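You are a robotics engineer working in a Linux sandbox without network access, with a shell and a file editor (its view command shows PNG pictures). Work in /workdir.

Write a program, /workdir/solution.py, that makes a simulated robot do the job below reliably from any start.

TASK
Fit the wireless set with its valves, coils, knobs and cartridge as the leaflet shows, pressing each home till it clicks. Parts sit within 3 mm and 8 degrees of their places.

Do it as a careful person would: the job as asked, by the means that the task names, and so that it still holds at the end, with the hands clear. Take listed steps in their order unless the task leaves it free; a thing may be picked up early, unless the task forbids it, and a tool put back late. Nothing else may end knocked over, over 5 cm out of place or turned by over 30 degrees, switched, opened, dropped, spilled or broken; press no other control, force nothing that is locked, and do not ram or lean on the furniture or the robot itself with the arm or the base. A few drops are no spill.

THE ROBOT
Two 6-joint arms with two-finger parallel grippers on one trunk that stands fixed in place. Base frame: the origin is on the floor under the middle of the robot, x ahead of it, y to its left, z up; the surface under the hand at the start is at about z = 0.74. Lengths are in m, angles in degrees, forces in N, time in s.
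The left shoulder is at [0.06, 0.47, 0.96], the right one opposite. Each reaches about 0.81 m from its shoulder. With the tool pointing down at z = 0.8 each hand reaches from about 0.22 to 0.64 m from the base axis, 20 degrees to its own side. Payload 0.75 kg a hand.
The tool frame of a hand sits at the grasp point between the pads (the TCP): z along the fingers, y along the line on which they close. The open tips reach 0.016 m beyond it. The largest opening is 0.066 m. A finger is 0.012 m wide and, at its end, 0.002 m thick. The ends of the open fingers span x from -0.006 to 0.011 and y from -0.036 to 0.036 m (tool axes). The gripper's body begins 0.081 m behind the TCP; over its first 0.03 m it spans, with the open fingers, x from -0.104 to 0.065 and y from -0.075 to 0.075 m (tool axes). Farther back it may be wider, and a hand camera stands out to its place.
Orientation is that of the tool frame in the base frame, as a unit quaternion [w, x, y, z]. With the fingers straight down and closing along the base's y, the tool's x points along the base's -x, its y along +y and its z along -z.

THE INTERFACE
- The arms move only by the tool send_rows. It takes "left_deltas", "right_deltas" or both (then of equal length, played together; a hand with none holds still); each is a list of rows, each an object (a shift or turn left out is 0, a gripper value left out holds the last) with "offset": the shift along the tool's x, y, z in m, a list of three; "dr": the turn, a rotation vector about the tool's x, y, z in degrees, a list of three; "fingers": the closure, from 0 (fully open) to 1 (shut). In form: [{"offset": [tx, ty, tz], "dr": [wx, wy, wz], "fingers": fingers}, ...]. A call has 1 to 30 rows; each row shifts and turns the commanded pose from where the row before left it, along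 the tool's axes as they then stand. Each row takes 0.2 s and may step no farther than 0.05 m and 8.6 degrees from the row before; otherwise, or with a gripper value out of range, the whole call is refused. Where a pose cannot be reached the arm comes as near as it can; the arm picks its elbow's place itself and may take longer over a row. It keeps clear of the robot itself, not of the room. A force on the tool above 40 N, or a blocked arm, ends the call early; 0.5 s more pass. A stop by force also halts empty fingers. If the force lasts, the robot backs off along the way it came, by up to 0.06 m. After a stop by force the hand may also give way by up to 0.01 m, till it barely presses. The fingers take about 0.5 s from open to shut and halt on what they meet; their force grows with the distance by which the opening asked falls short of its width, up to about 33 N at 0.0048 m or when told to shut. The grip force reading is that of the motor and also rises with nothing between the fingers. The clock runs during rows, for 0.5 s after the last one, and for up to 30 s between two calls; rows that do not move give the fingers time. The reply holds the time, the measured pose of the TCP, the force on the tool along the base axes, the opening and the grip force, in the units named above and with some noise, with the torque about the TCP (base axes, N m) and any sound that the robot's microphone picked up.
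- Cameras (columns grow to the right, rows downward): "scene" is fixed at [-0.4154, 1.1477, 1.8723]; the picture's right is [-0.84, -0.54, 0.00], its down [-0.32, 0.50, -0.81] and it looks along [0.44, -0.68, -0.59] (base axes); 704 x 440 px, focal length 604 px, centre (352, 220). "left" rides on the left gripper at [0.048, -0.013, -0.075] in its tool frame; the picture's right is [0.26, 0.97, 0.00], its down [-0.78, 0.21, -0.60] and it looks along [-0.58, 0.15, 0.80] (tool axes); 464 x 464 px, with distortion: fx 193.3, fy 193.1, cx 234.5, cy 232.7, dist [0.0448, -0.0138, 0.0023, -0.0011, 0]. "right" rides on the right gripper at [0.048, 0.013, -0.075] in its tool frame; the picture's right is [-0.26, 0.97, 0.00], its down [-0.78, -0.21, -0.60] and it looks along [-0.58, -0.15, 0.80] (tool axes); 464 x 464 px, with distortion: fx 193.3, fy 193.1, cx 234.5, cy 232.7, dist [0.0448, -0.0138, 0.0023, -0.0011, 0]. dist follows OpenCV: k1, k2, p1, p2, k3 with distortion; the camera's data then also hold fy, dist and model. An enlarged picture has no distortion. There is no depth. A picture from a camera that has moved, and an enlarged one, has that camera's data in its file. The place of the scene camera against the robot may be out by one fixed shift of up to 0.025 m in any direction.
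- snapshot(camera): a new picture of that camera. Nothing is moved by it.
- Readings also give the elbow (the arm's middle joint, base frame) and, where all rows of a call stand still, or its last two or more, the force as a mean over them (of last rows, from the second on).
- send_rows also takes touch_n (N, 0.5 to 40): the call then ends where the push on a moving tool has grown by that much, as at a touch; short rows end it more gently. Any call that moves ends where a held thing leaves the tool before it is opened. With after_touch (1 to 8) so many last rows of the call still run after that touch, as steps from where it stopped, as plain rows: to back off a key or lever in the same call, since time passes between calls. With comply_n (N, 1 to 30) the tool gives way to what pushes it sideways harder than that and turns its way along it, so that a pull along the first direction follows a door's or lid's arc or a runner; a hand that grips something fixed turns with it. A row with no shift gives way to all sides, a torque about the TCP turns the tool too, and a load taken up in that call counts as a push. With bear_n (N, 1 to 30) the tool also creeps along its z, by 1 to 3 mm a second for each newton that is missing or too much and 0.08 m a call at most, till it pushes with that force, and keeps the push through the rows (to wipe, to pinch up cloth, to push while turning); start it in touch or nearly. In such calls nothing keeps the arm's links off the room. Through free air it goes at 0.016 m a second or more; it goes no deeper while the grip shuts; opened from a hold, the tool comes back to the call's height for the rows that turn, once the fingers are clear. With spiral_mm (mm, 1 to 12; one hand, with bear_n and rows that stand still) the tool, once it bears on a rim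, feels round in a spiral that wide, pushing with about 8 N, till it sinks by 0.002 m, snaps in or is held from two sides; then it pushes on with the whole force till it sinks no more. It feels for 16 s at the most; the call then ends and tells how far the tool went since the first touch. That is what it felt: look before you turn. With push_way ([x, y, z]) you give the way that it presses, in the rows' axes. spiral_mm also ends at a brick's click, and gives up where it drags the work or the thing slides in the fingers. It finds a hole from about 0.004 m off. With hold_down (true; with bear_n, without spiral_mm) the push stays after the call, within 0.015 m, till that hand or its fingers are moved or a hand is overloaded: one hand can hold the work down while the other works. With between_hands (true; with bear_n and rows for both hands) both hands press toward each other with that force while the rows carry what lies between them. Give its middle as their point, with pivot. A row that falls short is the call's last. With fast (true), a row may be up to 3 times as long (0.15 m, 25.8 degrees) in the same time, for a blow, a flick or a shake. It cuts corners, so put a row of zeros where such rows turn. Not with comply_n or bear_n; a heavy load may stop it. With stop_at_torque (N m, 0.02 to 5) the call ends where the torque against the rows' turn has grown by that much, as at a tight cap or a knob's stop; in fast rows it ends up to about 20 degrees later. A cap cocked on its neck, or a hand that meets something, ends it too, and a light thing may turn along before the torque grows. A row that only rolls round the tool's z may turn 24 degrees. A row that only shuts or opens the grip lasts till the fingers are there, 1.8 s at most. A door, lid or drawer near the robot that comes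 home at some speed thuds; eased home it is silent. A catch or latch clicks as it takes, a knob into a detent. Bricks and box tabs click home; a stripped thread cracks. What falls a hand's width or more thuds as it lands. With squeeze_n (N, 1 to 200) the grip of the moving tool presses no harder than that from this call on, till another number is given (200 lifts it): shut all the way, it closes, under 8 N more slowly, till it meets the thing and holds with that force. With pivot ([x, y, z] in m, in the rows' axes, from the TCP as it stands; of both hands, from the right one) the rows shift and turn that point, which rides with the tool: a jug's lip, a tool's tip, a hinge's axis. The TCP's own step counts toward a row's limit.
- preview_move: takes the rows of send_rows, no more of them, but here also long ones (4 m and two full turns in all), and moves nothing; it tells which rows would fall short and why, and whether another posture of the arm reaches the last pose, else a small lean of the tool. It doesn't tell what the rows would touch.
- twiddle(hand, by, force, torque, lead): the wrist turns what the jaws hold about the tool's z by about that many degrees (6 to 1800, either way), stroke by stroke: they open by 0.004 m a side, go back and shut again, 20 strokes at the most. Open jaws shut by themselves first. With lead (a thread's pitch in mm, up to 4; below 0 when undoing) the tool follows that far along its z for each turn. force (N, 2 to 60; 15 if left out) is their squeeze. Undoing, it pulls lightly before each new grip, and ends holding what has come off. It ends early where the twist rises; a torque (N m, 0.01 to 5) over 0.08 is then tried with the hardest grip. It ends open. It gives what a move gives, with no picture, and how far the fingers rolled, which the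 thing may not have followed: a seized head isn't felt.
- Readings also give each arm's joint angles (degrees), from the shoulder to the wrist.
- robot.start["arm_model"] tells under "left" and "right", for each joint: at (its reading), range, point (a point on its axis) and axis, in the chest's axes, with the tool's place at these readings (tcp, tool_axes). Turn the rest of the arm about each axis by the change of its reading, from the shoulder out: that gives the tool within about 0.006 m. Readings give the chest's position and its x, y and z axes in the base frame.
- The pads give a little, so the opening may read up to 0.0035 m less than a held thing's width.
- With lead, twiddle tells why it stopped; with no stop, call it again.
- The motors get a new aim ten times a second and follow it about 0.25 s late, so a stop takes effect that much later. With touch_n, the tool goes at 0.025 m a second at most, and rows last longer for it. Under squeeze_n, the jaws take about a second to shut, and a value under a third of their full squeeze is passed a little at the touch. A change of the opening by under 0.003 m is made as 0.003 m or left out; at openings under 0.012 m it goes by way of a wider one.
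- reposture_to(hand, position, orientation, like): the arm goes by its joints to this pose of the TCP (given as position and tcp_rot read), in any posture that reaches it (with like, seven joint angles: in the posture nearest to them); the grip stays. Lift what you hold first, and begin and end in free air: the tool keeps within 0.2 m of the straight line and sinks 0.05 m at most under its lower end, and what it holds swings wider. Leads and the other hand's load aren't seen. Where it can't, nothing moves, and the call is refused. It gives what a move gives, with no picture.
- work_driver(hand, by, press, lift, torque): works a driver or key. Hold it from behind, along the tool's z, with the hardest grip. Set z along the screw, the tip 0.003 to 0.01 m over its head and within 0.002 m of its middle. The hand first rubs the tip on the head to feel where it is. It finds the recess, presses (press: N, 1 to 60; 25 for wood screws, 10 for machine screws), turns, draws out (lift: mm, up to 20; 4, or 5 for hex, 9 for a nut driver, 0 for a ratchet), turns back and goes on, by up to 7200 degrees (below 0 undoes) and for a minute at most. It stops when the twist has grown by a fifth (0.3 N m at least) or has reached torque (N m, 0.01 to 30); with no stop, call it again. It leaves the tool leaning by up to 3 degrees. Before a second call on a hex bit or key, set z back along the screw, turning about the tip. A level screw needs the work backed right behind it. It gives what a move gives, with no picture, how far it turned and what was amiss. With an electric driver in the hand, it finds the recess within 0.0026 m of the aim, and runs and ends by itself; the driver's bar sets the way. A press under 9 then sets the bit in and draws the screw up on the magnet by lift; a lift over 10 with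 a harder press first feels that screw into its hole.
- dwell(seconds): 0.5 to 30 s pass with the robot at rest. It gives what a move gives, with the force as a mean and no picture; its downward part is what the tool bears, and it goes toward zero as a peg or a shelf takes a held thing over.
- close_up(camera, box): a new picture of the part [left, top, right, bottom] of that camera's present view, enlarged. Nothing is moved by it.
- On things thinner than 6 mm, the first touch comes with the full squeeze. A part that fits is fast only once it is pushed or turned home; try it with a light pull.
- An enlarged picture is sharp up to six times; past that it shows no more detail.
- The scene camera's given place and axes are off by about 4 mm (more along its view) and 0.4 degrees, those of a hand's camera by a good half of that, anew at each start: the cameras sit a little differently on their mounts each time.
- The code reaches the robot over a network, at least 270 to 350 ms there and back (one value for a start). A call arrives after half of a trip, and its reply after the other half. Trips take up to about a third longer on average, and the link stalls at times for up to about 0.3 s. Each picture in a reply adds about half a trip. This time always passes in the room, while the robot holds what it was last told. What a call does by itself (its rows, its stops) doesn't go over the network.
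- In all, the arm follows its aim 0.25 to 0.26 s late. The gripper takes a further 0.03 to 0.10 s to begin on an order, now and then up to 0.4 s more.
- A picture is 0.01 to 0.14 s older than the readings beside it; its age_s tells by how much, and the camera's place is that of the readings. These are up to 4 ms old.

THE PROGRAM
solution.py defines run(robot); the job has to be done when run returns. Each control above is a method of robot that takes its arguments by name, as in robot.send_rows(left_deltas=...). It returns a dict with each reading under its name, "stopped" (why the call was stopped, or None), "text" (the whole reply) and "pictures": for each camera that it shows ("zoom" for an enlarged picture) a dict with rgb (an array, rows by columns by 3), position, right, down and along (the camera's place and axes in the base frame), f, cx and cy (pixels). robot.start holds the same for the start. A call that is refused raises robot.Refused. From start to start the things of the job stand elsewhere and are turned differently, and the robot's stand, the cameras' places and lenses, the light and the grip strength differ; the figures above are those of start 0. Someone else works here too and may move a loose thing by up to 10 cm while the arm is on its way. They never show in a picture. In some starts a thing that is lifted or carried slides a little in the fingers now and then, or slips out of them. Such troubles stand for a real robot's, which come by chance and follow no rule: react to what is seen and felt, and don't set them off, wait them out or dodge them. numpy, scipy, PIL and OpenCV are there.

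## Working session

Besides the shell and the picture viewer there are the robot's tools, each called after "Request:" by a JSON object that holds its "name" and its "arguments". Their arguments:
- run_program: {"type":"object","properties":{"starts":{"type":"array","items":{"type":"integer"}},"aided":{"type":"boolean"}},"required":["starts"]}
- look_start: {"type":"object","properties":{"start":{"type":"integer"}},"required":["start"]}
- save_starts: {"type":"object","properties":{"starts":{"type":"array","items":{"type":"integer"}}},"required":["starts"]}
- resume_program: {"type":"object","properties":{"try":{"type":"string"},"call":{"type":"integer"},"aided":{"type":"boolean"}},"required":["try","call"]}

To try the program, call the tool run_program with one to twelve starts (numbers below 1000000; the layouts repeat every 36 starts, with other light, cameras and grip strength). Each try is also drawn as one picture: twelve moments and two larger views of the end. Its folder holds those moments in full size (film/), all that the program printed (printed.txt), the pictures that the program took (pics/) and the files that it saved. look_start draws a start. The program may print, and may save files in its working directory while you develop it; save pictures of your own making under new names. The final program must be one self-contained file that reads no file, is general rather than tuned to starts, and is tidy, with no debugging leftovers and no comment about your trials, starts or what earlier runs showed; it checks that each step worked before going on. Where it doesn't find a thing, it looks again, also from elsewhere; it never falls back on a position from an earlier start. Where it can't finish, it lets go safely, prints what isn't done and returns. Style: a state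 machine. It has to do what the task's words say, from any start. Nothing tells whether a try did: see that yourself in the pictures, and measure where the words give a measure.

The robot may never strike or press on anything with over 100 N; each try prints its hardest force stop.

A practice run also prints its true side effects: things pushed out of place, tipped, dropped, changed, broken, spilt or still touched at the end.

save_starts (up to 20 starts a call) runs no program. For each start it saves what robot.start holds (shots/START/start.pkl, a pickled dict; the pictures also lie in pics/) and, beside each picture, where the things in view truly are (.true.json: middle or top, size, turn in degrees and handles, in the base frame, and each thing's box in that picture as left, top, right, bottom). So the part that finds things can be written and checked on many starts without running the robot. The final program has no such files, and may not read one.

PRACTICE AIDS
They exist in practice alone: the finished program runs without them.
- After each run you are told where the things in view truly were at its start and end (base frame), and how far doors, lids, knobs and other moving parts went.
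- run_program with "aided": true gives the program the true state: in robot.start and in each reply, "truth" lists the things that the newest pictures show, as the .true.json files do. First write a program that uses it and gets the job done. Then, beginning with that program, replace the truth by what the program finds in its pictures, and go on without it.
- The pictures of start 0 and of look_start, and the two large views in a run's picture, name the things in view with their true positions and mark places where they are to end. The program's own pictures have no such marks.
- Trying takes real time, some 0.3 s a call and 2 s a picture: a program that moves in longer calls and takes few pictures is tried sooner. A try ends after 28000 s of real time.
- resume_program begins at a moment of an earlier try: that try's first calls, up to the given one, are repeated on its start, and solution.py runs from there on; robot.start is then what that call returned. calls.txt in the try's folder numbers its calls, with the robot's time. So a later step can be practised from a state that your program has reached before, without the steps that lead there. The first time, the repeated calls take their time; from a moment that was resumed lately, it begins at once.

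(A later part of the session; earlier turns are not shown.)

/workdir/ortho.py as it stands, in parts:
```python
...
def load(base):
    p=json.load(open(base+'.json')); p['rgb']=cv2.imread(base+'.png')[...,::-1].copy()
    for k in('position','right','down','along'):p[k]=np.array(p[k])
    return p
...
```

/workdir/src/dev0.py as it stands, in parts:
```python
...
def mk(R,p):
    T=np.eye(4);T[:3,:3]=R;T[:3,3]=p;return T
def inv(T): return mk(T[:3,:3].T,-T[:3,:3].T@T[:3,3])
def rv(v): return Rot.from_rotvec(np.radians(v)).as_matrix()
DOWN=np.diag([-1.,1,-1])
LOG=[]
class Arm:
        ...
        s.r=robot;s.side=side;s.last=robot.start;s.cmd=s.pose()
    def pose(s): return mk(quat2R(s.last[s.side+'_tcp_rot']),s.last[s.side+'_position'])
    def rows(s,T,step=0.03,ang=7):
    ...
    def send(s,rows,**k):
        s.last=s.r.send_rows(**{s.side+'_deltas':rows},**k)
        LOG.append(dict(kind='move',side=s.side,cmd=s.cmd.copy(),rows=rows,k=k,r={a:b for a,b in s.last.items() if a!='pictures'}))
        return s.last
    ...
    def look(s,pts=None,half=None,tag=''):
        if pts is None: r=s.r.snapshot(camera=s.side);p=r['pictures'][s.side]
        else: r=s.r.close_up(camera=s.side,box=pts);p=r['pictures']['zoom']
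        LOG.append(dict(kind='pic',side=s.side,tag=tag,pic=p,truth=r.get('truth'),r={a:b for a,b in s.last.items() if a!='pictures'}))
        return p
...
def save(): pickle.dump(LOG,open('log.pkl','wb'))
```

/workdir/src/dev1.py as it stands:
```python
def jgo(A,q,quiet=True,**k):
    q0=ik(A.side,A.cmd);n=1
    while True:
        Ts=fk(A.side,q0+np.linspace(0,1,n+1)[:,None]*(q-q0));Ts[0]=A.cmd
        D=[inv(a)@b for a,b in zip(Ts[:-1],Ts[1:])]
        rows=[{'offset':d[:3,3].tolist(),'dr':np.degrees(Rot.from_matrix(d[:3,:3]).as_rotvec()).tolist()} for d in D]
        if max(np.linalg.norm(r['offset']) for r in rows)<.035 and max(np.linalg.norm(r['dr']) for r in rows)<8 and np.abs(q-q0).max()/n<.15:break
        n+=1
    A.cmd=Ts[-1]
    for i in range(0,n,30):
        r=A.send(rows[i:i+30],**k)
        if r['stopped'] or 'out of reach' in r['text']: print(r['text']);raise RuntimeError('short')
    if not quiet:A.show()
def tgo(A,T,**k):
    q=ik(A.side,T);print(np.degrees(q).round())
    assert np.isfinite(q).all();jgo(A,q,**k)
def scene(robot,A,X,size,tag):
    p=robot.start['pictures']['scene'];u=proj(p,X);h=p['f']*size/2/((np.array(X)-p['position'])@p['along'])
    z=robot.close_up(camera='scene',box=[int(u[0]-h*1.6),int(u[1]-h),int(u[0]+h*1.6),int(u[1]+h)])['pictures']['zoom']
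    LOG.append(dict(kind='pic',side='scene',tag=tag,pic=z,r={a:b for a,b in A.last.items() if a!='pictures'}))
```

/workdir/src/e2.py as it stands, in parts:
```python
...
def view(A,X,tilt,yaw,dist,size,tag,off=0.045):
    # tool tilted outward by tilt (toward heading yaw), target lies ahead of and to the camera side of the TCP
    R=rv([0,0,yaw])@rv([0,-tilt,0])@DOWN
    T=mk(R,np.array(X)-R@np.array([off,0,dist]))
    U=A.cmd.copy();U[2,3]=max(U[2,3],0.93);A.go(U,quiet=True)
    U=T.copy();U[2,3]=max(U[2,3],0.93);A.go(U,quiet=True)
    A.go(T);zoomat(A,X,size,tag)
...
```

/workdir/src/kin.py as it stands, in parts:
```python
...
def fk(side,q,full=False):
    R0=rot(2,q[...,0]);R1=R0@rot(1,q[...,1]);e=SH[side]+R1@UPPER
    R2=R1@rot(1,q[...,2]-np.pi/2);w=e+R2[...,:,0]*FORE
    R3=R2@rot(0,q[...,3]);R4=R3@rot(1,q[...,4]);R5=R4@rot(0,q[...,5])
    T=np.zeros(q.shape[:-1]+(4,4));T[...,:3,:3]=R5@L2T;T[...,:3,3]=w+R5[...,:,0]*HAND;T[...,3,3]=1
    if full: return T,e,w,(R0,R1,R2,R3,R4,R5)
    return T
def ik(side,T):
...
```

View /workdir/v/m.png

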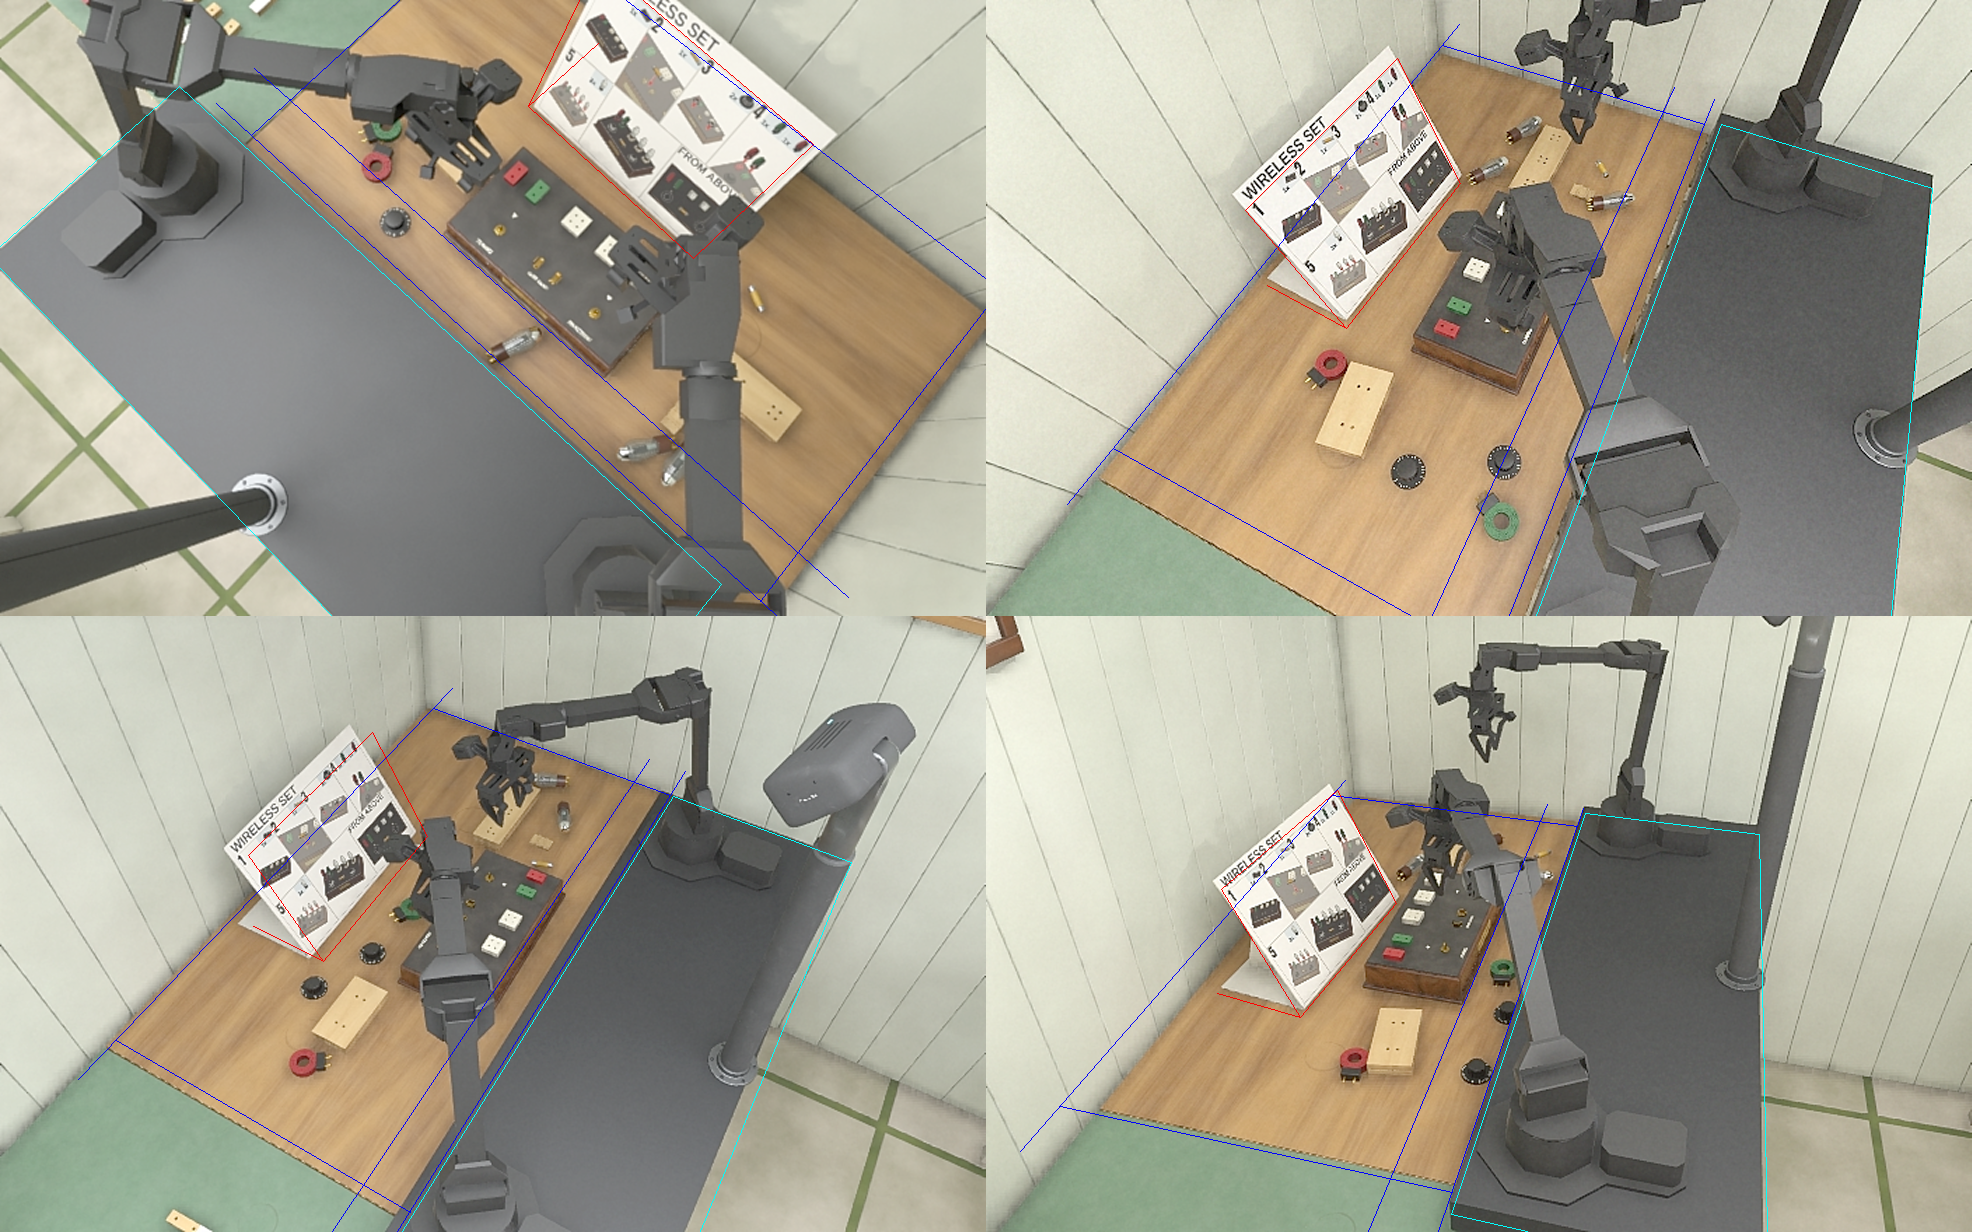

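```bash
cd /workdir
cat > src/a_geom.py <<'EOF'
import cv2
import numpy as np
from scipy import ndimage
from scipy.optimize import least_squares
from scipy.spatial import ConvexHull
from scipy.spatial.transform import Rotation

MM = 0.001
DEG = np.pi / 180
TABLE_Z = 0.74
UP = np.array([0.0, 0.0, 1.0])


# ---------------------------------------------------------------- poses

def rot(axis, angle):
    """Turn(s) about the x, y or z axis (0, 1, 2)."""
    angle = np.asarray(angle, float)
    i, j = (axis + 1) % 3, (axis + 2) % 3
    R = np.zeros(angle.shape + (3, 3))
    R[..., axis, axis] = 1
    R[..., i, i] = R[..., j, j] = np.cos(angle)
    R[..., j, i] = np.sin(angle)
    R[..., i, j] = -np.sin(angle)
    return R


def pose(R=np.eye(3), p=(0, 0, 0)):
    R, p = np.asarray(R, float), np.asarray(p, float)
    T = np.zeros(np.broadcast_shapes(R.shape[:-2], p.shape[:-1]) + (4, 4))
    T[..., :3, :3], T[..., :3, 3], T[..., 3, 3] = R, p, 1
    return T


def shift(x=0.0, y=0.0, z=0.0):
    return pose(p=(x, y, z))


def moved(T, by):
    """The pose shifted along the axes it is given in."""
    return pose(T[..., :3, :3], T[..., :3, 3] + by)


def inverse(T):
    R = np.swapaxes(T[..., :3, :3], -1, -2)
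    return pose(R, -(R @ T[..., :3, 3:])[..., 0])


def apply(T, points):
    return np.asarray(points, float) @ np.swapaxes(T[..., :3, :3], -1, -2) + (
        T[..., None, :3, 3] if np.ndim(points) > 1 else T[..., :3, 3])


def from_step(step):
    """Pose from six numbers: a shift and a rotation vector."""
    return pose(Rotation.from_rotvec(step[..., 3:]).as_matrix(), step[..., :3])


def to_step(T):
    return np.concatenate([T[..., :3, 3], Rotation.from_matrix(T[..., :3, :3]).as_rotvec()], -1)


def between(A, B, parts):
    """Poses on the straight way from A to B, at the given fractions."""
    return A @ from_step(np.outer(parts, to_step(inverse(A) @ B)))


def norm(v):
    return np.linalg.norm(v, axis=-1)


def unit(v):
    return v / np.maximum(norm(v), 1e-12)[..., None]


def heading(v):
    return np.arctan2(v[..., 1], v[..., 0])


def wrap(angle, period=2 * np.pi):
    return (angle + period / 2) % period - period / 2


# ---------------------------------------------------------------- kinematics

UPPER_ARM = np.array([0.05955, 0.0, 0.3])
FOREARM, HAND = 0.3, 0.1997
LINK_TO_TOOL = np.array([[0.0, 0, 1], [0, 1, 0], [-1, 0, 0]])
Q_LOW = np.array([-150, -95, 24, -168, 12, -168]) * DEG
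Q_HIGH = np.array([150, 67, 170, 168, 118, 168]) * DEG


def links(shoulder, q):
    """Tool pose, elbow, wrist and the six joint axes for joint angles q."""
    R, axes = np.eye(3), []
    for n, (axis, zero) in enumerate(zip((2, 1, 1, 0, 1, 0), (0, 0, -np.pi / 2, 0, 0, 0))):
        R = R @ rot(axis, q[..., n] + zero)
        axes.append(R[..., axis])
        if n == 1:
            elbow = shoulder + R @ UPPER_ARM
    wrist = elbow + FOREARM * axes[3]
    return pose(R @ LINK_TO_TOOL, wrist + HAND * axes[5]), elbow, wrist, np.stack(axes, -2)


def forward(shoulder, q):
    return links(shoulder, q)[0]


def solve(shoulder, T):
    """Joint angles (elbow up, wrist bent forward) for tool poses; NaN where out of reach."""
    w = T[..., :3, 3] - HAND * T[..., :3, 2] - shoulder
    upper, kink = norm(UPPER_ARM), np.arctan2(UPPER_ARM[0], UPPER_ARM[2])
    with np.errstate(invalid="ignore"):
        bend = np.arccos((norm(w) ** 2 - upper ** 2 - FOREARM ** 2) / (2 * upper * FOREARM))
    q0, q2 = heading(w), bend + kink
    q1 = (np.arctan2(norm(w[..., :2]), w[..., 2]) - kink
          - np.arctan2(FOREARM * np.sin(bend), upper + FOREARM * np.cos(bend)))
    M = np.swapaxes(rot(2, q0) @ rot(1, q1 + q2 - np.pi / 2), -1, -2) @ T[..., :3, :3] @ LINK_TO_TOOL.T
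    return np.stack([q0, q1, q2, np.arctan2(M[..., 1, 0], -M[..., 2, 0]),
                     np.arccos(np.clip(M[..., 0, 0], -1, 1)), np.arctan2(M[..., 0, 1], M[..., 0, 2])], -1)


def joint_margin(q):
    """Angle to the nearest joint limit; negative beyond a limit or out of reach."""
    return np.nan_to_num(np.minimum(q - Q_LOW, Q_HIGH - q).min(-1), nan=-1.0)

EOF
cat > src/e4.py <<'EOF'
def run(robot):
    rng=np.random.default_rng(1)
    st=[t for t in robot.start['truth'] if t['name']=='wireless set'][0]
    S=mk(rv([0,0,st['yaw']]),st['centre'][:2]+[.74]);LOG.append(dict(kind='set',S=S))
    arms={s:Arm(robot,s) for s in('left','right')}
    park={'left':np.radians([10,-20,95,0,100,0]),'right':np.radians([-10,-20,95,0,100,0])}
    for s in arms: jgo(arms[s],park[s])
    G=np.array([[0,.036,.016],[0,-.036,.016],[.068,0,-.083],[-.104,.025,-.111],[-.104,-.025,-.111],[.022,.075,-.081],[.022,-.075,-.081],[-.022,.075,-.081],[-.022,-.075,-.081],[0,0,-.2]])
    def ok(s,q):
        P=apply(fk(s,q),G)
        return (P[...,2]>.865).all() and (P[...,0]<.58+(P[...,2]-.74)*.3).all() and ((P[...,0]>.2)|(P[...,2]>.9)).all()
    for s,A in arms.items():
        n=0
        while n<16:
            X=apply(S,[rng.uniform(-.16,.14),rng.uniform(-.05,.06),.065])
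            R=rot(2,rng.uniform(-np.pi,np.pi))@rot(1,-rng.uniform(-.3,1.0))@DOWN@rot(2,rng.normal()*.3)
            T=mk(R,X-R@np.array([rng.uniform(-.02,.03),0,rng.uniform(.06,.16)]))
            q=ik(s,T)
            if joint_margin(q)<0 or q[4]>1.8:continue
            q0=ik(s,A.cmd)
            if not ok(s,q0+np.linspace(0,1,30)[:,None]*(q-q0)):continue
            pre=[]
            jgo(A,q);A.r.dwell(seconds=.5);A.last=A.send([{}])
            A.look([0,0,464,464],tag='wide');n+=1
            if n%3==0: A.look([130,30,340,240],tag='zoom')
        jgo(A,np.r_[ik(s,A.cmd)[0],park[s][1:]]);jgo(A,park[s])
    save()
EOF
cat src/a_geom.py src/kin.py src/dev0.py src/dev1.py src/e4.py > solution.py
```

```text
(no output)
```

Request:
{"name": "run_program", "arguments": {"starts": [4,5,8], "aided": true}}

```text
start 4: the program ran to its end; ended at 238 s after 145 calls; force stops 0; side effects: none; picture: runs/007_start4/film.png
truly, at the start (base frame, m): wireless set middle [0.359, -0.089, 0.782], turned 91.0 degrees; radio valve middle [0.453, -0.584, 0.758], turned 135.0 degrees; radio valve middle [0.366, -0.486, 0.758], turned -134.0 degrees; radio valve middle [0.574, -0.228, 0.758], turned 113.0 degrees; red coil middle [0.503, 0.339, 0.749], turned 33.0 degrees; green coil middle [0.541, -0.066, 0.749], turned -119.0 degrees; tuning knob middle [0.603, 0.194, 0.751], turned 136.0 degrees; tuning knob middle [0.547, 0.063, 0.751], turned 94.0 degrees; yellow cartridge middle [0.347, -0.336, 0.746], turned 19.0 degrees; coil block middle [0.495, 0.214, 0.752], turned -90.0 degrees; cartridge rest middle [0.38, -0.396, 0.746], turned -90.0 degrees; valve block middle [0.49, -0.431, 0.752], turned -90.0 degrees; leaflet middle [0.751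, -0.071, 0.873], turned -90.0 degrees
truly, at the end (base frame, m): wireless set middle [0.359, -0.089, 0.782], turned 91.0 degrees; radio valve middle [0.453, -0.584, 0.758], turned 135.0 degrees; radio valve middle [0.366, -0.486, 0.758], turned -134.0 degrees; radio valve middle [0.574, -0.228, 0.758], turned 113.0 degrees; red coil middle [0.503, 0.339, 0.749], turned 33.0 degrees; green coil middle [0.541, -0.066, 0.749], turned -119.0 degrees; tuning knob middle [0.603, 0.194, 0.751], turned 136.0 degrees; tuning knob middle [0.547, 0.063, 0.751], turned 94.0 degrees; yellow cartridge middle [0.347, -0.336, 0.746], turned 19.0 degrees; cartridge rest middle [0.38, -0.396, 0.746], turned -90.0 degrees; wooden key middle [0.345, 0.693, 0.747], turned -85.0 degrees; valve block middle [0.49, -0.431, 0.752], turned -90.0 degrees

start 5: the program ran to its end; ended at 237 s after 146 calls; force stops 0; side effects: none; picture: runs/007_start5/film.png
truly, at the start (base frame, m): wireless set middle [0.416, -0.092, 0.782], turned 176.0 degrees; radio valve middle [0.292, -0.288, 0.758], turned 115.0 degrees; radio valve middle [0.414, -0.381, 0.758], turned -27.0 degrees; radio valve middle [0.405, -0.527, 0.757], turned -166.0 degrees; red coil middle [0.378, 0.34, 0.749], turned -97.0 degrees; green coil middle [0.509, 0.244, 0.749], turned -3.0 degrees; tuning knob middle [0.325, 0.196, 0.751], turned -54.0 degrees; tuning knob middle [0.567, 0.138, 0.751], turned 108.0 degrees; yellow cartridge middle [0.554, -0.381, 0.746], turned -115.0 degrees; coil block middle [0.427, 0.194, 0.752], turned -88.0 degrees; cartridge rest middle [0.374, -0.345, 0.746], turned -93.0 degrees; valve block middle [0.473, -0.419, 0.752], turned -88.0 degrees
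truly, at the end (base frame, m): wireless set middle [0.416, -0.092, 0.782], turned 176.0 degrees; radio valve middle [0.292, -0.288, 0.758], turned 115.0 degrees; radio valve middle [0.414, -0.381, 0.758], turned -27.0 degrees; radio valve middle [0.405, -0.527, 0.757], turned -166.0 degrees; red coil middle [0.378, 0.34, 0.749], turned -97.0 degrees; green coil middle [0.509, 0.244, 0.749], turned -3.0 degrees; tuning knob middle [0.325, 0.196, 0.751], turned -54.0 degrees; tuning knob middle [0.567, 0.138, 0.751], turned 108.0 degrees; yellow cartridge middle [0.554, -0.381, 0.746], turned -115.0 degrees; valve block middle [0.473, -0.419, 0.752], turned -88.0 degrees; cartridge rest middle [0.374, -0.345, 0.746], turned -93.0 degrees

start 8: the program ran to its end; ended at 240 s after 145 calls; force stops 0; side effects: none; picture: runs/007_start8/film.png
truly, at the start (base frame, m): wireless set middle [0.44, -0.046, 0.782], turned -90.0 degrees; radio valve middle [0.412, -0.513, 0.758], turned -128.0 degrees; radio valve middle [0.282, -0.211, 0.758], turned 41.0 degrees; radio valve middle [0.385, -0.437, 0.758], turned 102.0 degrees; red coil middle [0.365, 0.394, 0.749], turned 173.0 degrees; green coil middle [0.597, 0.008, 0.749], turned 15.0 degrees; tuning knob middle [0.388, 0.212, 0.751], turned 81.0 degrees; tuning knob middle [0.393, 0.304, 0.751], turned -5.0 degrees; yellow cartridge middle [0.586, -0.298, 0.746], turned -178.0 degrees; coil block middle [0.495, 0.264, 0.752], turned -90.0 degrees; cartridge rest middle [0.38, -0.346, 0.746], turned -90.0 degrees; valve block middle [0.485, -0.373, 0.752], turned -93.0 degrees
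truly, at the end (base frame, m): wireless set middle [0.44, -0.046, 0.782], turned -90.0 degrees; radio valve middle [0.412, -0.513, 0.758], turned -128.0 degrees; radio valve middle [0.282, -0.211, 0.758], turned 41.0 degrees; radio valve middle [0.385, -0.437, 0.758], turned 102.0 degrees; red coil middle [0.365, 0.394, 0.749], turned 173.0 degrees; green coil middle [0.597, 0.008, 0.749], turned 15.0 degrees; tuning knob middle [0.388, 0.212, 0.751], turned 81.0 degrees; tuning knob middle [0.393, 0.304, 0.751], turned -5.0 degrees; yellow cartridge middle [0.586, -0.298, 0.746], turned -178.0 degrees; cartridge rest middle [0.38, -0.346, 0.746], turned -90.0 degrees; valve block middle [0.485, -0.373, 0.752], turned -93.0 degrees
```

```bash
cd /workdir; cat > src/b_shapes.py <<'EOF'

# ---------------------------------------------------------------- shapes and their outlines

def tone(rgb):
    """Colours on a log scale, where light and colour cast only add a constant."""
    return np.log(np.asarray(rgb, np.float32) + 12)


WOOD, PANEL, CASE = tone((170, 122, 72)), tone((78, 76, 70)), tone((90, 52, 34))
IVORY, HOLE, BLACK = tone((220, 214, 192)), tone((30, 27, 22)), tone((50, 48, 45))
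RED, GREEN, YELLOW = tone((180, 55, 55)), tone((66, 120, 66)), tone((190, 140, 38))
BRASS, STEEL = tone((185, 145, 48)), tone((135, 130, 120))
BAKELITE, GLASS = tone((92, 52, 40)), tone((112, 102, 86))


def box(x, y, z):
    return np.array([(a, b, c) for a in x for b in y for c in z], float)


def lathe(profile, at=(0, 0), sides=24, axis=2):
    """Points of a turned solid; the profile lists (radius, height)."""
    a = (np.arange(sides) + 0.5) * 2 * np.pi / sides
    points = np.concatenate([np.stack([at[0] + r * np.cos(a), at[1] + r * np.sin(a), 0 * a + h], 1)
                             for r, h in profile])
    return np.roll(points, axis + 1, 1)


def decal(outline, z):
    return np.array([(x, y, z + dz) for x, y in outline for dz in (0.0, 0.03)])


def dot(at, radius, z):
    return lathe([(radius, z), (radius, z + 0.03)], at, 16)


class Shape:
    """A rigid thing made of convex solids, each given as (points in mm, colour, weight of its outline)."""

    def __init__(self, solids):
        planes, rows = [], []
        for index, (points, _, weight) in enumerate(solids):
            points = np.asarray(points, float) * MM
            hull = ConvexHull(points)
            planes.append(np.unique(hull.equations.round(7), axis=0))
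            pitch = np.clip(norm(np.ptp(points, axis=0)) / 30, 0.6 * MM, 4 * MM)
            for face, corners in enumerate(hull.simplices if weight else []):
                for k, other in enumerate(hull.neighbors[face]):
                    n1, n2 = hull.equations[face, :3], hull.equations[other, :3]
                    a, b = points[np.delete(corners, k)]
                    length = norm(b - a)
                    if other > face and n1 @ n2 < 0.9999 and length > 0.1 * MM:
                        count = int(np.ceil(length / pitch))
                        rows += [np.r_[a + (b - a) * (i + 0.5) / count, (b - a) / count, n1, n2, index, weight]
                                 for i in range(count)]
        self.planes = np.concatenate(planes).astype(np.float32)
        self.first_plane = np.cumsum([0] + [len(p) for p in planes[:-1]])
        self.colours = np.array([colour for _, colour, _ in solids])
        self.corners = np.concatenate([points for points, _, _ in solids]) * MM
        rows = np.array(rows).reshape(-1, 14)
        self.points, self.spans, self.face_a, self.face_b = np.split(rows[:, :12], 4, 1)
        self.owner, self.weights = rows[:, 12].astype(int), rows[:, 13]

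    def outline(self, eye):
        """Which edge samples lie on the silhouette of their solid."""
        sight = eye - self.points
        return np.flatnonzero(np.sum(sight * self.face_a, 1) * np.sum(sight * self.face_b, 1) < 0)

    def first_hit(self, eye, targets):
        """For rays from eye: the fraction of the way to each target where they meet a solid, and its colour."""
        outside = (self.planes[:, :3] @ eye + self.planes[:, 3]).astype(np.float32)
        slope = (targets - eye).astype(np.float32) @ self.planes[:, :3].T
        slope[np.abs(slope) < 1e-9] = 1e-9
        t = -outside / slope
        enter = np.maximum.reduceat(np.where(slope < 0, t, 0), self.first_plane, 1)
        leave = np.minimum.reduceat(np.where(slope > 0, t, np.inf), self.first_plane, 1)
        enter[enter >= leave] = np.inf
        return enter.min(1), self.colours[enter.argmin(1)]


class View:
    """A picture without distortion and the pose T of its camera (x right, y down, z ahead)."""

    def __init__(self, picture):
        self.rgb = np.asarray(picture["rgb"])
        self.f, self.centre = picture["f"], np.array([picture["cx"], picture["cy"]]) - 0.5
        axes = np.array([picture["right"], picture["down"], picture["along"]]).T
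        self.T = pose(Rotation.from_matrix(axes).as_matrix(), picture["position"])
        self.size = np.array(self.rgb.shape[1::-1])
        self.layers = {}

    def tones(self, blur):
        if blur not in self.layers:
            self.layers[blur] = tone(cv2.GaussianBlur(self.rgb.astype(np.float32), (0, 0), blur))
        return self.layers[blur]

    def pixels(self, points):
        """Pixels of points in the camera's frame."""
        return self.centre + self.f * points[..., :2] / np.maximum(points[..., 2:], 1e-3)

    def project(self, points):
        return self.pixels(apply(inverse(self.T), points))

    def rays(self, pixels):
        flat = (np.asarray(pixels, float) - self.centre) / self.f
        return np.concatenate([flat, np.ones(flat.shape[:-1] + (1,))], -1) @ self.T[:3, :3].T

    def on_plane(self, pixels, z):
        rays = self.rays(pixels)
        return self.T[:3, 3] + rays * ((z - self.T[2, 3]) / np.minimum(rays[..., 2], -1e-6))[..., None]

    def holds(self, pixels, border=0):
        return np.all((pixels >= border) & (pixels <= self.size - 1 - border), -1)

    def sample(self, pixels, blur):
        grid = pixels.reshape(len(pixels), -1, 2).astype(np.float32)
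        values = cv2.remap(self.tones(blur), grid, None, cv2.INTER_LINEAR, borderMode=cv2.BORDER_REPLICATE)
        return values.reshape(pixels.shape[:-1] + (3,))


class Edges:
    """The outline of a shape as a view should show it, with the contrast expected across each sample."""

    def __init__(self, view, shape, T, others=(), ground=WOOD, spacing=2.5):
        to_camera = inverse(view.T) @ T
        eye = inverse(to_camera)[:3, 3]
        keep = shape.outline(eye)
        seen = apply(to_camera, shape.points[keep])
        keep = keep[(seen[:, 2] > 0.02) & view.holds(view.pixels(seen), 3)]
        points, spans = shape.points[keep], shape.spans[keep]
        length = norm(view.pixels(apply(to_camera, points + spans / 2))
                      - view.pixels(apply(to_camera, points - spans / 2)))
        spaced = np.diff(np.floor(np.cumsum(np.minimum(length / spacing, 1))), prepend=0) > 0
        keep, points, spans = keep[spaced], points[spaced], spans[spaced]
        out = unit(np.cross(points - eye, spans))
        out *= np.sign(np.sum(out * (shape.face_a[keep] + shape.face_b[keep]), 1))[:, None]
        beside = apply(T, points + out * (1.5 * norm(points - eye) / view.f)[:, None])
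        depth, behind = np.full(len(keep), np.inf), np.tile(ground, (len(keep), 1))
        for other, where in [(shape, T), *others] if len(keep) else []:
            back = inverse(where)
            hit, colour = other.first_hit(apply(back, view.T[:3, 3]), apply(back, beside))
            behind[hit < depth], depth = colour[hit < depth], np.minimum(hit, depth)
        contrast = shape.colours[shape.owner[keep]] - behind
        light = contrast.mean(1, keepdims=True)
        probe = contrast - light + 0.12 * light
        strength = np.sum(probe * contrast, 1)
        good = (depth > 1 - 8 / view.f) & (strength > 0.03)
        self.view, self.points, self.owner = view, points[good], shape.owner[keep][good]
        self.probe = (probe / np.maximum(strength, 0.03)[:, None])[good].astype(np.float32)
        self.weights = (shape.weights[keep] * np.clip(length[spaced] / spacing, 1, 3))[good]
        here = self.pixels(T)
        self.along = unit(view.pixels(apply(to_camera, self.points + 0.1 * spans[good])) - here)
        self.normals = self.along[:, ::-1] * (1, -1)
        outward = view.pixels(apply(to_camera, self.points + 1e-4 * out[good])) - here
        self.normals *= np.sign(np.sum(self.normals * outward, 1))[:, None]

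    def pixels(self, T):
        return self.view.pixels(apply(inverse(self.view.T) @ T, self.points))

    def agreement(self, pixels, blur):
        """How much of the expected contrast is there (0 to 1), for sets of pixels of the samples."""
        reach = 1.5 * blur * self.normals
        step = self.view.sample(pixels - reach, blur) - self.view.sample(pixels + reach, blur)
        return np.clip(np.sum(step * self.probe, -1) / 0.6, -0.3, 1)

    def search(self, T, reach):
        """The best edge within reach (pixels) across each sample, and how sure it is."""
        blur = 0.7 if reach < 7 else 1.4
        offsets = np.arange(-reach - 2 * blur, reach + 2.1 * blur, blur)
        start = self.pixels(T)
        grid = start[:, None] + offsets[None, :, None] * self.normals[:, None]
        colours = sum(self.view.sample(grid + side * self.along[:, None], blur) for side in (-1.2, 0, 1.2)) / 3
        level = np.einsum("nkc,nc->nk", colours, self.probe)
        fall = (level[:, :-2] - level[:, 2:]) * 1.6
        peak = (fall[:, 1:-1] >= fall[:, :-2]) & (fall[:, 1:-1] >= fall[:, 2:])
        merit = np.minimum(fall[:, 1:-1], 1) * peak * np.exp(-0.5 * (offsets[2:-2] / (0.8 * reach)) ** 2)
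        best, rows = merit.argmax(1) + 1, np.arange(len(start))
        a, b, c = fall[rows, best - 1], fall[rows, best], fall[rows, best + 1]
        offset = offsets[best + 1] + blur * np.clip(0.5 * (a - c) / np.minimum(a - 2 * b + c, -1e-6), -1, 1)
        sure = np.clip((b - 0.12) / 0.3, 0, 1) * peak[rows, best - 1]
        return start + offset[:, None] * self.normals, sure


class Fit:
    """A shape's pose, fitted to its outline in views. spread is the doubt of the guess along and about its axes."""

    def __init__(self, views, shape, guess, spread, others=(), ground=WOOD, reach=4 * MM, start=None):
        self.T, prior = guess if start is None else start, np.diag(1 / np.asarray(spread, float) ** 2)
        self.count, self.support, self.doubt, self.edges = 0, 0.0, np.asarray(spread, float), []
        for narrowing in (1, 0.6, 0.3, 0.15, 0):
            self.edges = [e for e in (Edges(v, shape, self.T, others, ground) for v in views) if len(e.points) > 3]
            if not self.edges:
                return
            reaches = [max(2.5, narrowing * reach * e.view.f / np.median(norm(apply(self.T, e.points) - e.view.T[:3, 3])))
                       for e in self.edges]
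            found = [e.search(self.T, r) for e, r in zip(self.edges, reaches)]
            sure, weights = np.concatenate([s for _, s in found]), np.concatenate([e.weights for e in self.edges])
            scale = np.concatenate([np.full(len(e.points), r) for e, r in zip(self.edges, reaches)])
            for tight in (0.6, 0.35, 0.2, 0.2):
                trials = self.T @ from_step(np.vstack([np.zeros(6), 1e-5 * np.eye(6)]))
                misses = np.concatenate([np.sum((e.pixels(trials) - at) * e.normals, -1)
                                         for e, (at, _) in zip(self.edges, found)], 1)
                miss, slope = misses[0], (misses[1:] - misses[0]) / 1e-5
                width = np.maximum(0.7, tight * scale)
                trust = sure * weights / (1 + (miss / width) ** 2) ** 2 / (3 * width) ** 2
                stiffness = (slope * trust) @ slope.T + prior
                pull = (slope * trust) @ miss + prior @ to_step(inverse(guess) @ self.T)
                self.T = self.T @ from_step(-np.linalg.solve(stiffness, pull))
        self.met = (sure > 0.3) & (np.abs(miss) < 1.5)
        self.owner = np.concatenate([e.owner for e in self.edges])
        self.count, self.support = int(self.met.sum()), float(np.average(self.met, weights=weights))
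        self.doubt = np.sqrt(np.diag(np.linalg.inv(stiffness)))

    def support_of(self, solids):
        """The share of these solids' outline that was found, and how many samples of it were in view."""
        chosen = np.isin(self.owner, solids) if self.edges else np.zeros(0, bool)
        return (float(self.met[chosen].mean()) if chosen.any() else 0.0), int(chosen.sum())


def slide_onto(view, shape, T, reach, others=(), ground=WOOD):
    """The pose, shifted across the view by up to reach, at which the outline agrees best; and that agreement."""
    edges = Edges(view, shape, T, others, ground, spacing=5)
    if len(edges.points) < 8:
        return T, 0.0
    depth = np.median(apply(inverse(view.T) @ T, edges.points)[:, 2])
    blur = float(np.clip(np.round(reach * view.f / depth / 9), 1, 6))
    steps = np.arange(-reach, reach + 1e-9, 1.4 * blur * depth / view.f)
    shifts = np.stack(np.meshgrid(steps, steps), -1).reshape(-1, 2) @ view.T[:3, :2].T
    scores = np.average(edges.agreement(edges.pixels(moved(T, shifts)), blur), 1, edges.weights)
    return moved(T, shifts[scores.argmax()]), float(scores.max())

EOF
cat > devlib.py <<'EOF'
import sys,pickle,glob,json
sys.path.insert(0,'/workdir/src')
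import numpy as np
np.set_printoptions(precision=3,suppress=True,linewidth=170)
exec(open('/workdir/src/a_geom.py').read()); exec(open('/workdir/src/b_shapes.py').read())
def draw(view,shape,T,others=(),ground=WOOD,scale=2,im=None):
    if im is None: im=cv2.resize(view.rgb,None,fx=scale,fy=scale,interpolation=cv2.INTER_CUBIC)
    e=Edges(view,shape,T,others,ground)
    if len(e.points)<2: return im
    at,sure=e.search(T,2.5);p=e.pixels(T)
    for a,b,s in zip(p,at,sure):
        ok=s>.3 and np.linalg.norm(a-b)<1.5
        x,y=((a+.5)*scale).astype(int)
        im[max(y-1,0):y+1,max(x-1,0):x+1]=(0,255,255) if ok else (255,0,255)
    return im
def tile(ims,cols,out='/workdir/v/m.png',labels=None):
    h=max(i.shape[0] for i in ims);w=max(i.shape[1] for i in ims);W=np.zeros((h*((len(ims)+cols-1)//cols),w*cols,3),'u1')
    for k,i in enumerate(ims):
        i=np.ascontiguousarray(i)
        if labels: cv2.putText(i,str(labels[k]),(4,16),0,.5,(255,255,0),1,cv2.LINE_AA)
        W[h*(k//cols):h*(k//cols)+i.shape[0],w*(k%cols):w*(k%cols)+i.shape[1]]=i
    cv2.imwrite(out,W[...,::-1])
def log(run): return pickle.load(open(f'/workdir/runs/{run}/log.pkl','rb'))
def tool_pose(r,s): return pose(Rotation.from_quat(np.roll(r[s+'_tcp_rot'],-1)).as_matrix(),r[s+'_position'])
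EOF
cat > setcal.py <<'EOF'
from devlib import *
G0=dict(zp=62,hx=178,hy=93,cz=76,vz=74,cw=11,cl=19,vw=18,cy=48,vy=52,rx=-155,gx=-105,v0=-20,v1=55,v2=130,cp=9,vp=7,hr=2.3,tx=105,ty0=-6,ty1=-14,tw=4.5)
def setshape(g):
    g=type('G',(),g);S=[(box((-184,184),(-99,99),(8,g.zp-2)),CASE,0),(box((-190,190),(-105,105),(0,8)),CASE,0),(box((-g.hx,g.hx),(-g.hy,g.hy),(g.zp-.1,g.zp)),PANEL,.3)]
    for x,c in((g.rx,RED),(g.gx,GREEN)):
        S.append((box((x-g.cw,x+g.cw),(g.cy-g.cl,g.cy+g.cl),(g.zp,g.cz)),c,1))
        S+=[(dot((x,g.cy+d),g.hr,g.cz),HOLE,1) for d in(-g.cp,g.cp)]
    for x in(g.v0,g.v1,g.v2):
        S.append((box((x-g.vw,x+g.vw),(g.vy-g.vw,g.vy+g.vw),(g.zp,g.vz)),IVORY,1))
        S+=[(dot((x+a,g.vy+b),g.hr,g.vz),HOLE,1) for a in(-g.vp,g.vp) for b in(-g.vp,g.vp)]
    for x in(-g.tx,g.tx): S.append((decal([(x-g.tw,g.ty0),(x+g.tw,g.ty0),(x,g.ty1)],g.zp),IVORY,1))
    return Shape(S)
def fingers(w):
    w=w*500;S=[]
    for s in(-1,1):
        S.append((np.array([(x*a,s*y,z) for z,x,ys in((17,8,(w-1,w+4)),(-25,22,(w-1,w+18)),(-57,33,(w+1,w+29)),(-81,26,(w+3,w+30))) for y in ys for a in(-1,1)]),BLACK,0))
    S.append((box((-36,24),(-77,77),(-140,-79)),BLACK,0))
    return Shape(S)
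if __name__=='__main__':
    import time
    sh=setshape(G0);F=fingers(.066);ims=[];lab=[];D=[]
    for run in('007_start4','007_start5','007_start8'):
        L=log(run);S=L[0]['S']
        for e in L:
            if e['kind']!='pic':continue
            v=View(e['pic']);P=tool_pose(e['r'],e['side']);t=time.time()
            T,sc=slide_onto(v,sh,S,.025,[(F,P)])
            f=Fit([v],sh,S,[.02]*3+[.08]*3,[(F,P)],reach=.008,start=T)
            f=Fit([v],sh,S,[.02]*3+[.08]*3,[(F,P)],reach=.004,start=f.T)
            D.append((run,e,v,P,f.T,f.support,S))
            ims.append(draw(v,sh,f.T,[(F,P)],scale=1));lab.append('%.2f %d %.2f %.1fs'%(f.support,f.count,sc,time.time()-t))
    print(lab);pickle.dump([(a,b,c,d,e,f) for a,b,_,c,d,e,f in D],open('cal.pkl','wb'))
    tile(ims[::10][:12],4,labels=lab[::10])
EOF
python3 setcal.py
```

```text
['0.80 366 0.49 0.1s', '0.61 229 0.50 0.1s', '0.91 332 0.76 0.1s', '0.76 292 0.68 0.1s', '0.88 290 0.65 0.1s', '0.92 314 0.68 0.1s', '0.87 393 0.68 0.1s', '0.93 494 0.72 0.1s', '0.79 317 0.56 0.1s', '0.85 335 0.67 0.1s', '0.81 331 0.66 0.1s', '0.89 344 0.68 0.1s', '0.75 271 0.51 0.1s', '0.95 389 0.68 0.1s', '0.83 387 0.61 0.1s', '0.85 313 0.69 0.1s', '0.85 382 0.58 0.1s', '0.85 341 0.68 0.1s', '0.87 366 0.62 0.1s', '0.78 378 0.69 0.1s', '0.86 285 0.58 0.1s', '0.55 250 0.44 0.1s', '0.80 378 0.39 0.1s', '0.34 119 0.38 0.1s', '0.30 152 0.39 0.1s', '0.90 312 0.45 0.1s', '0.26 116 0.39 0.1s', '0.89 371 0.38 0.1s', '0.83 268 0.46 0.1s', '0.53 259 0.42 0.1s', '0.76 232 0.59 0.1s', '0.56 214 0.44 0.1s', '0.50 121 0.53 0.1s', '0.47 176 0.41 0.1s', '0.33 118 0.53 0.1s', '0.37 179 0.43 0.1s', '0.36 161 0.46 0.1s', '0.39 165 0.40 0.1s', '0.87 259 0.55 0.1s', '0.87 348 0.43 0.1s', '0.88 319 0.54 0.1s', '0.82 337 0.49 0.1s', '0.98 370 0.71 0.1s', '0.81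 336 0.65 0.1s', '0.77 275 0.58 0.1s', '0.81 308 0.70 0.1s', '0.95 352 0.74 0.1s', '0.94 353 0.70 0.1s', '0.80 342 0.65 0.1s', '0.93 378 0.70 0.1s', '0.97 349 0.69 0.1s', '0.75 252 0.62 0.1s', '0.81 374 0.67 0.1s', '0.75 286 0.67 0.1s', '0.87 333 0.66 0.1s', '0.78 211 0.63 0.1s', '0.77 342 0.62 0.1s', '0.79 402 0.63 0.1s', '0.80 264 0.60 0.1s', '0.74 163 0.60 0.1s', '0.77 183 0.61 0.1s', '0.85 157 0.48 0.1s', '0.91 454 0.72 0.1s', '0.85 288 0.77 0.1s', '0.97 311 0.69 0.1s', '0.89 318 0.72 0.1s', '0.93 353 0.80 0.1s', '0.87 368 0.54 0.1s', '0.92 456 0.68 0.1s', '0.91 381 0.63 0.1s', '0.84 336 0.71 0.1s', '0.80 263 0.58 0.1s', '0.90 351 0.68 0.1s', '0.72 333 0.64 0.1s', '0.78 263 0.72 0.1s', '0.91 446 0.58 0.1s', '0.82 495 0.63 0.1s', '0.80 255 0.70 0.1s', '0.66 280 0.70 0.1s', '0.99 197 0.70 0.1s', '0.96 427 0.67 0.1s', '0.86 325 0.62 0.1s', '0.76 323 0.75 0.1s', '0.91 522 0.62 0.1s', '0.44 245 0.40 0.1s', '0.78 314 0.39 0.1s', '0.74 389 0.40 0.1s', '0.68 192 0.57 0.1s', '0.69 237 0.52 0.1s', '0.90 352 0.47 0.1s', '0.67 175 0.50 0.1s', '0.78 81 0.48 0.0s', '0.87 300 0.45 0.1s', '0.82 440 0.43 0.1s', '0.57 150 0.39 0.1s', '0.55 171 0.49 0.1s', '0.73 244 0.45 0.1s', '0.71 197 0.52 0.1s', '0.74 304 0.43 0.1s', '0.64 249 0.53 0.1s', '0.84 341 0.46 0.1s', '0.69 311 0.48 0.1s', '0.79 258 0.51 0.1s', '0.89 424 0.57 0.1s', '0.29 66 0.32 0.1s', '0.92 365 0.62 0.1s', '0.59 239 0.54 0.1s', '0.79 276 0.55 0.1s', '0.70 264 0.58 0.1s', '0.62 175 0.57 0.1s', '0.93 395 0.59 0.1s', '0.91 338 0.62 0.1s', '0.96 283 0.60 0.1s', '0.78 313 0.53 0.1s', '0.55 188 0.28 0.1s', '0.82 276 0.46 0.1s', '0.91 215 0.69 0.1s', '0.90 435 0.58 0.1s', '0.86 292 0.44 0.1s', '0.93 366 0.52 0.1s', '0.92 354 0.62 0.1s', '0.41 139 0.47 0.1s', '0.39 157 0.43 0.1s', '0.75 318 0.45 0.1s', '0.76 323 0.50 0.1s', '0.95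 269 0.52 0.1s']
```

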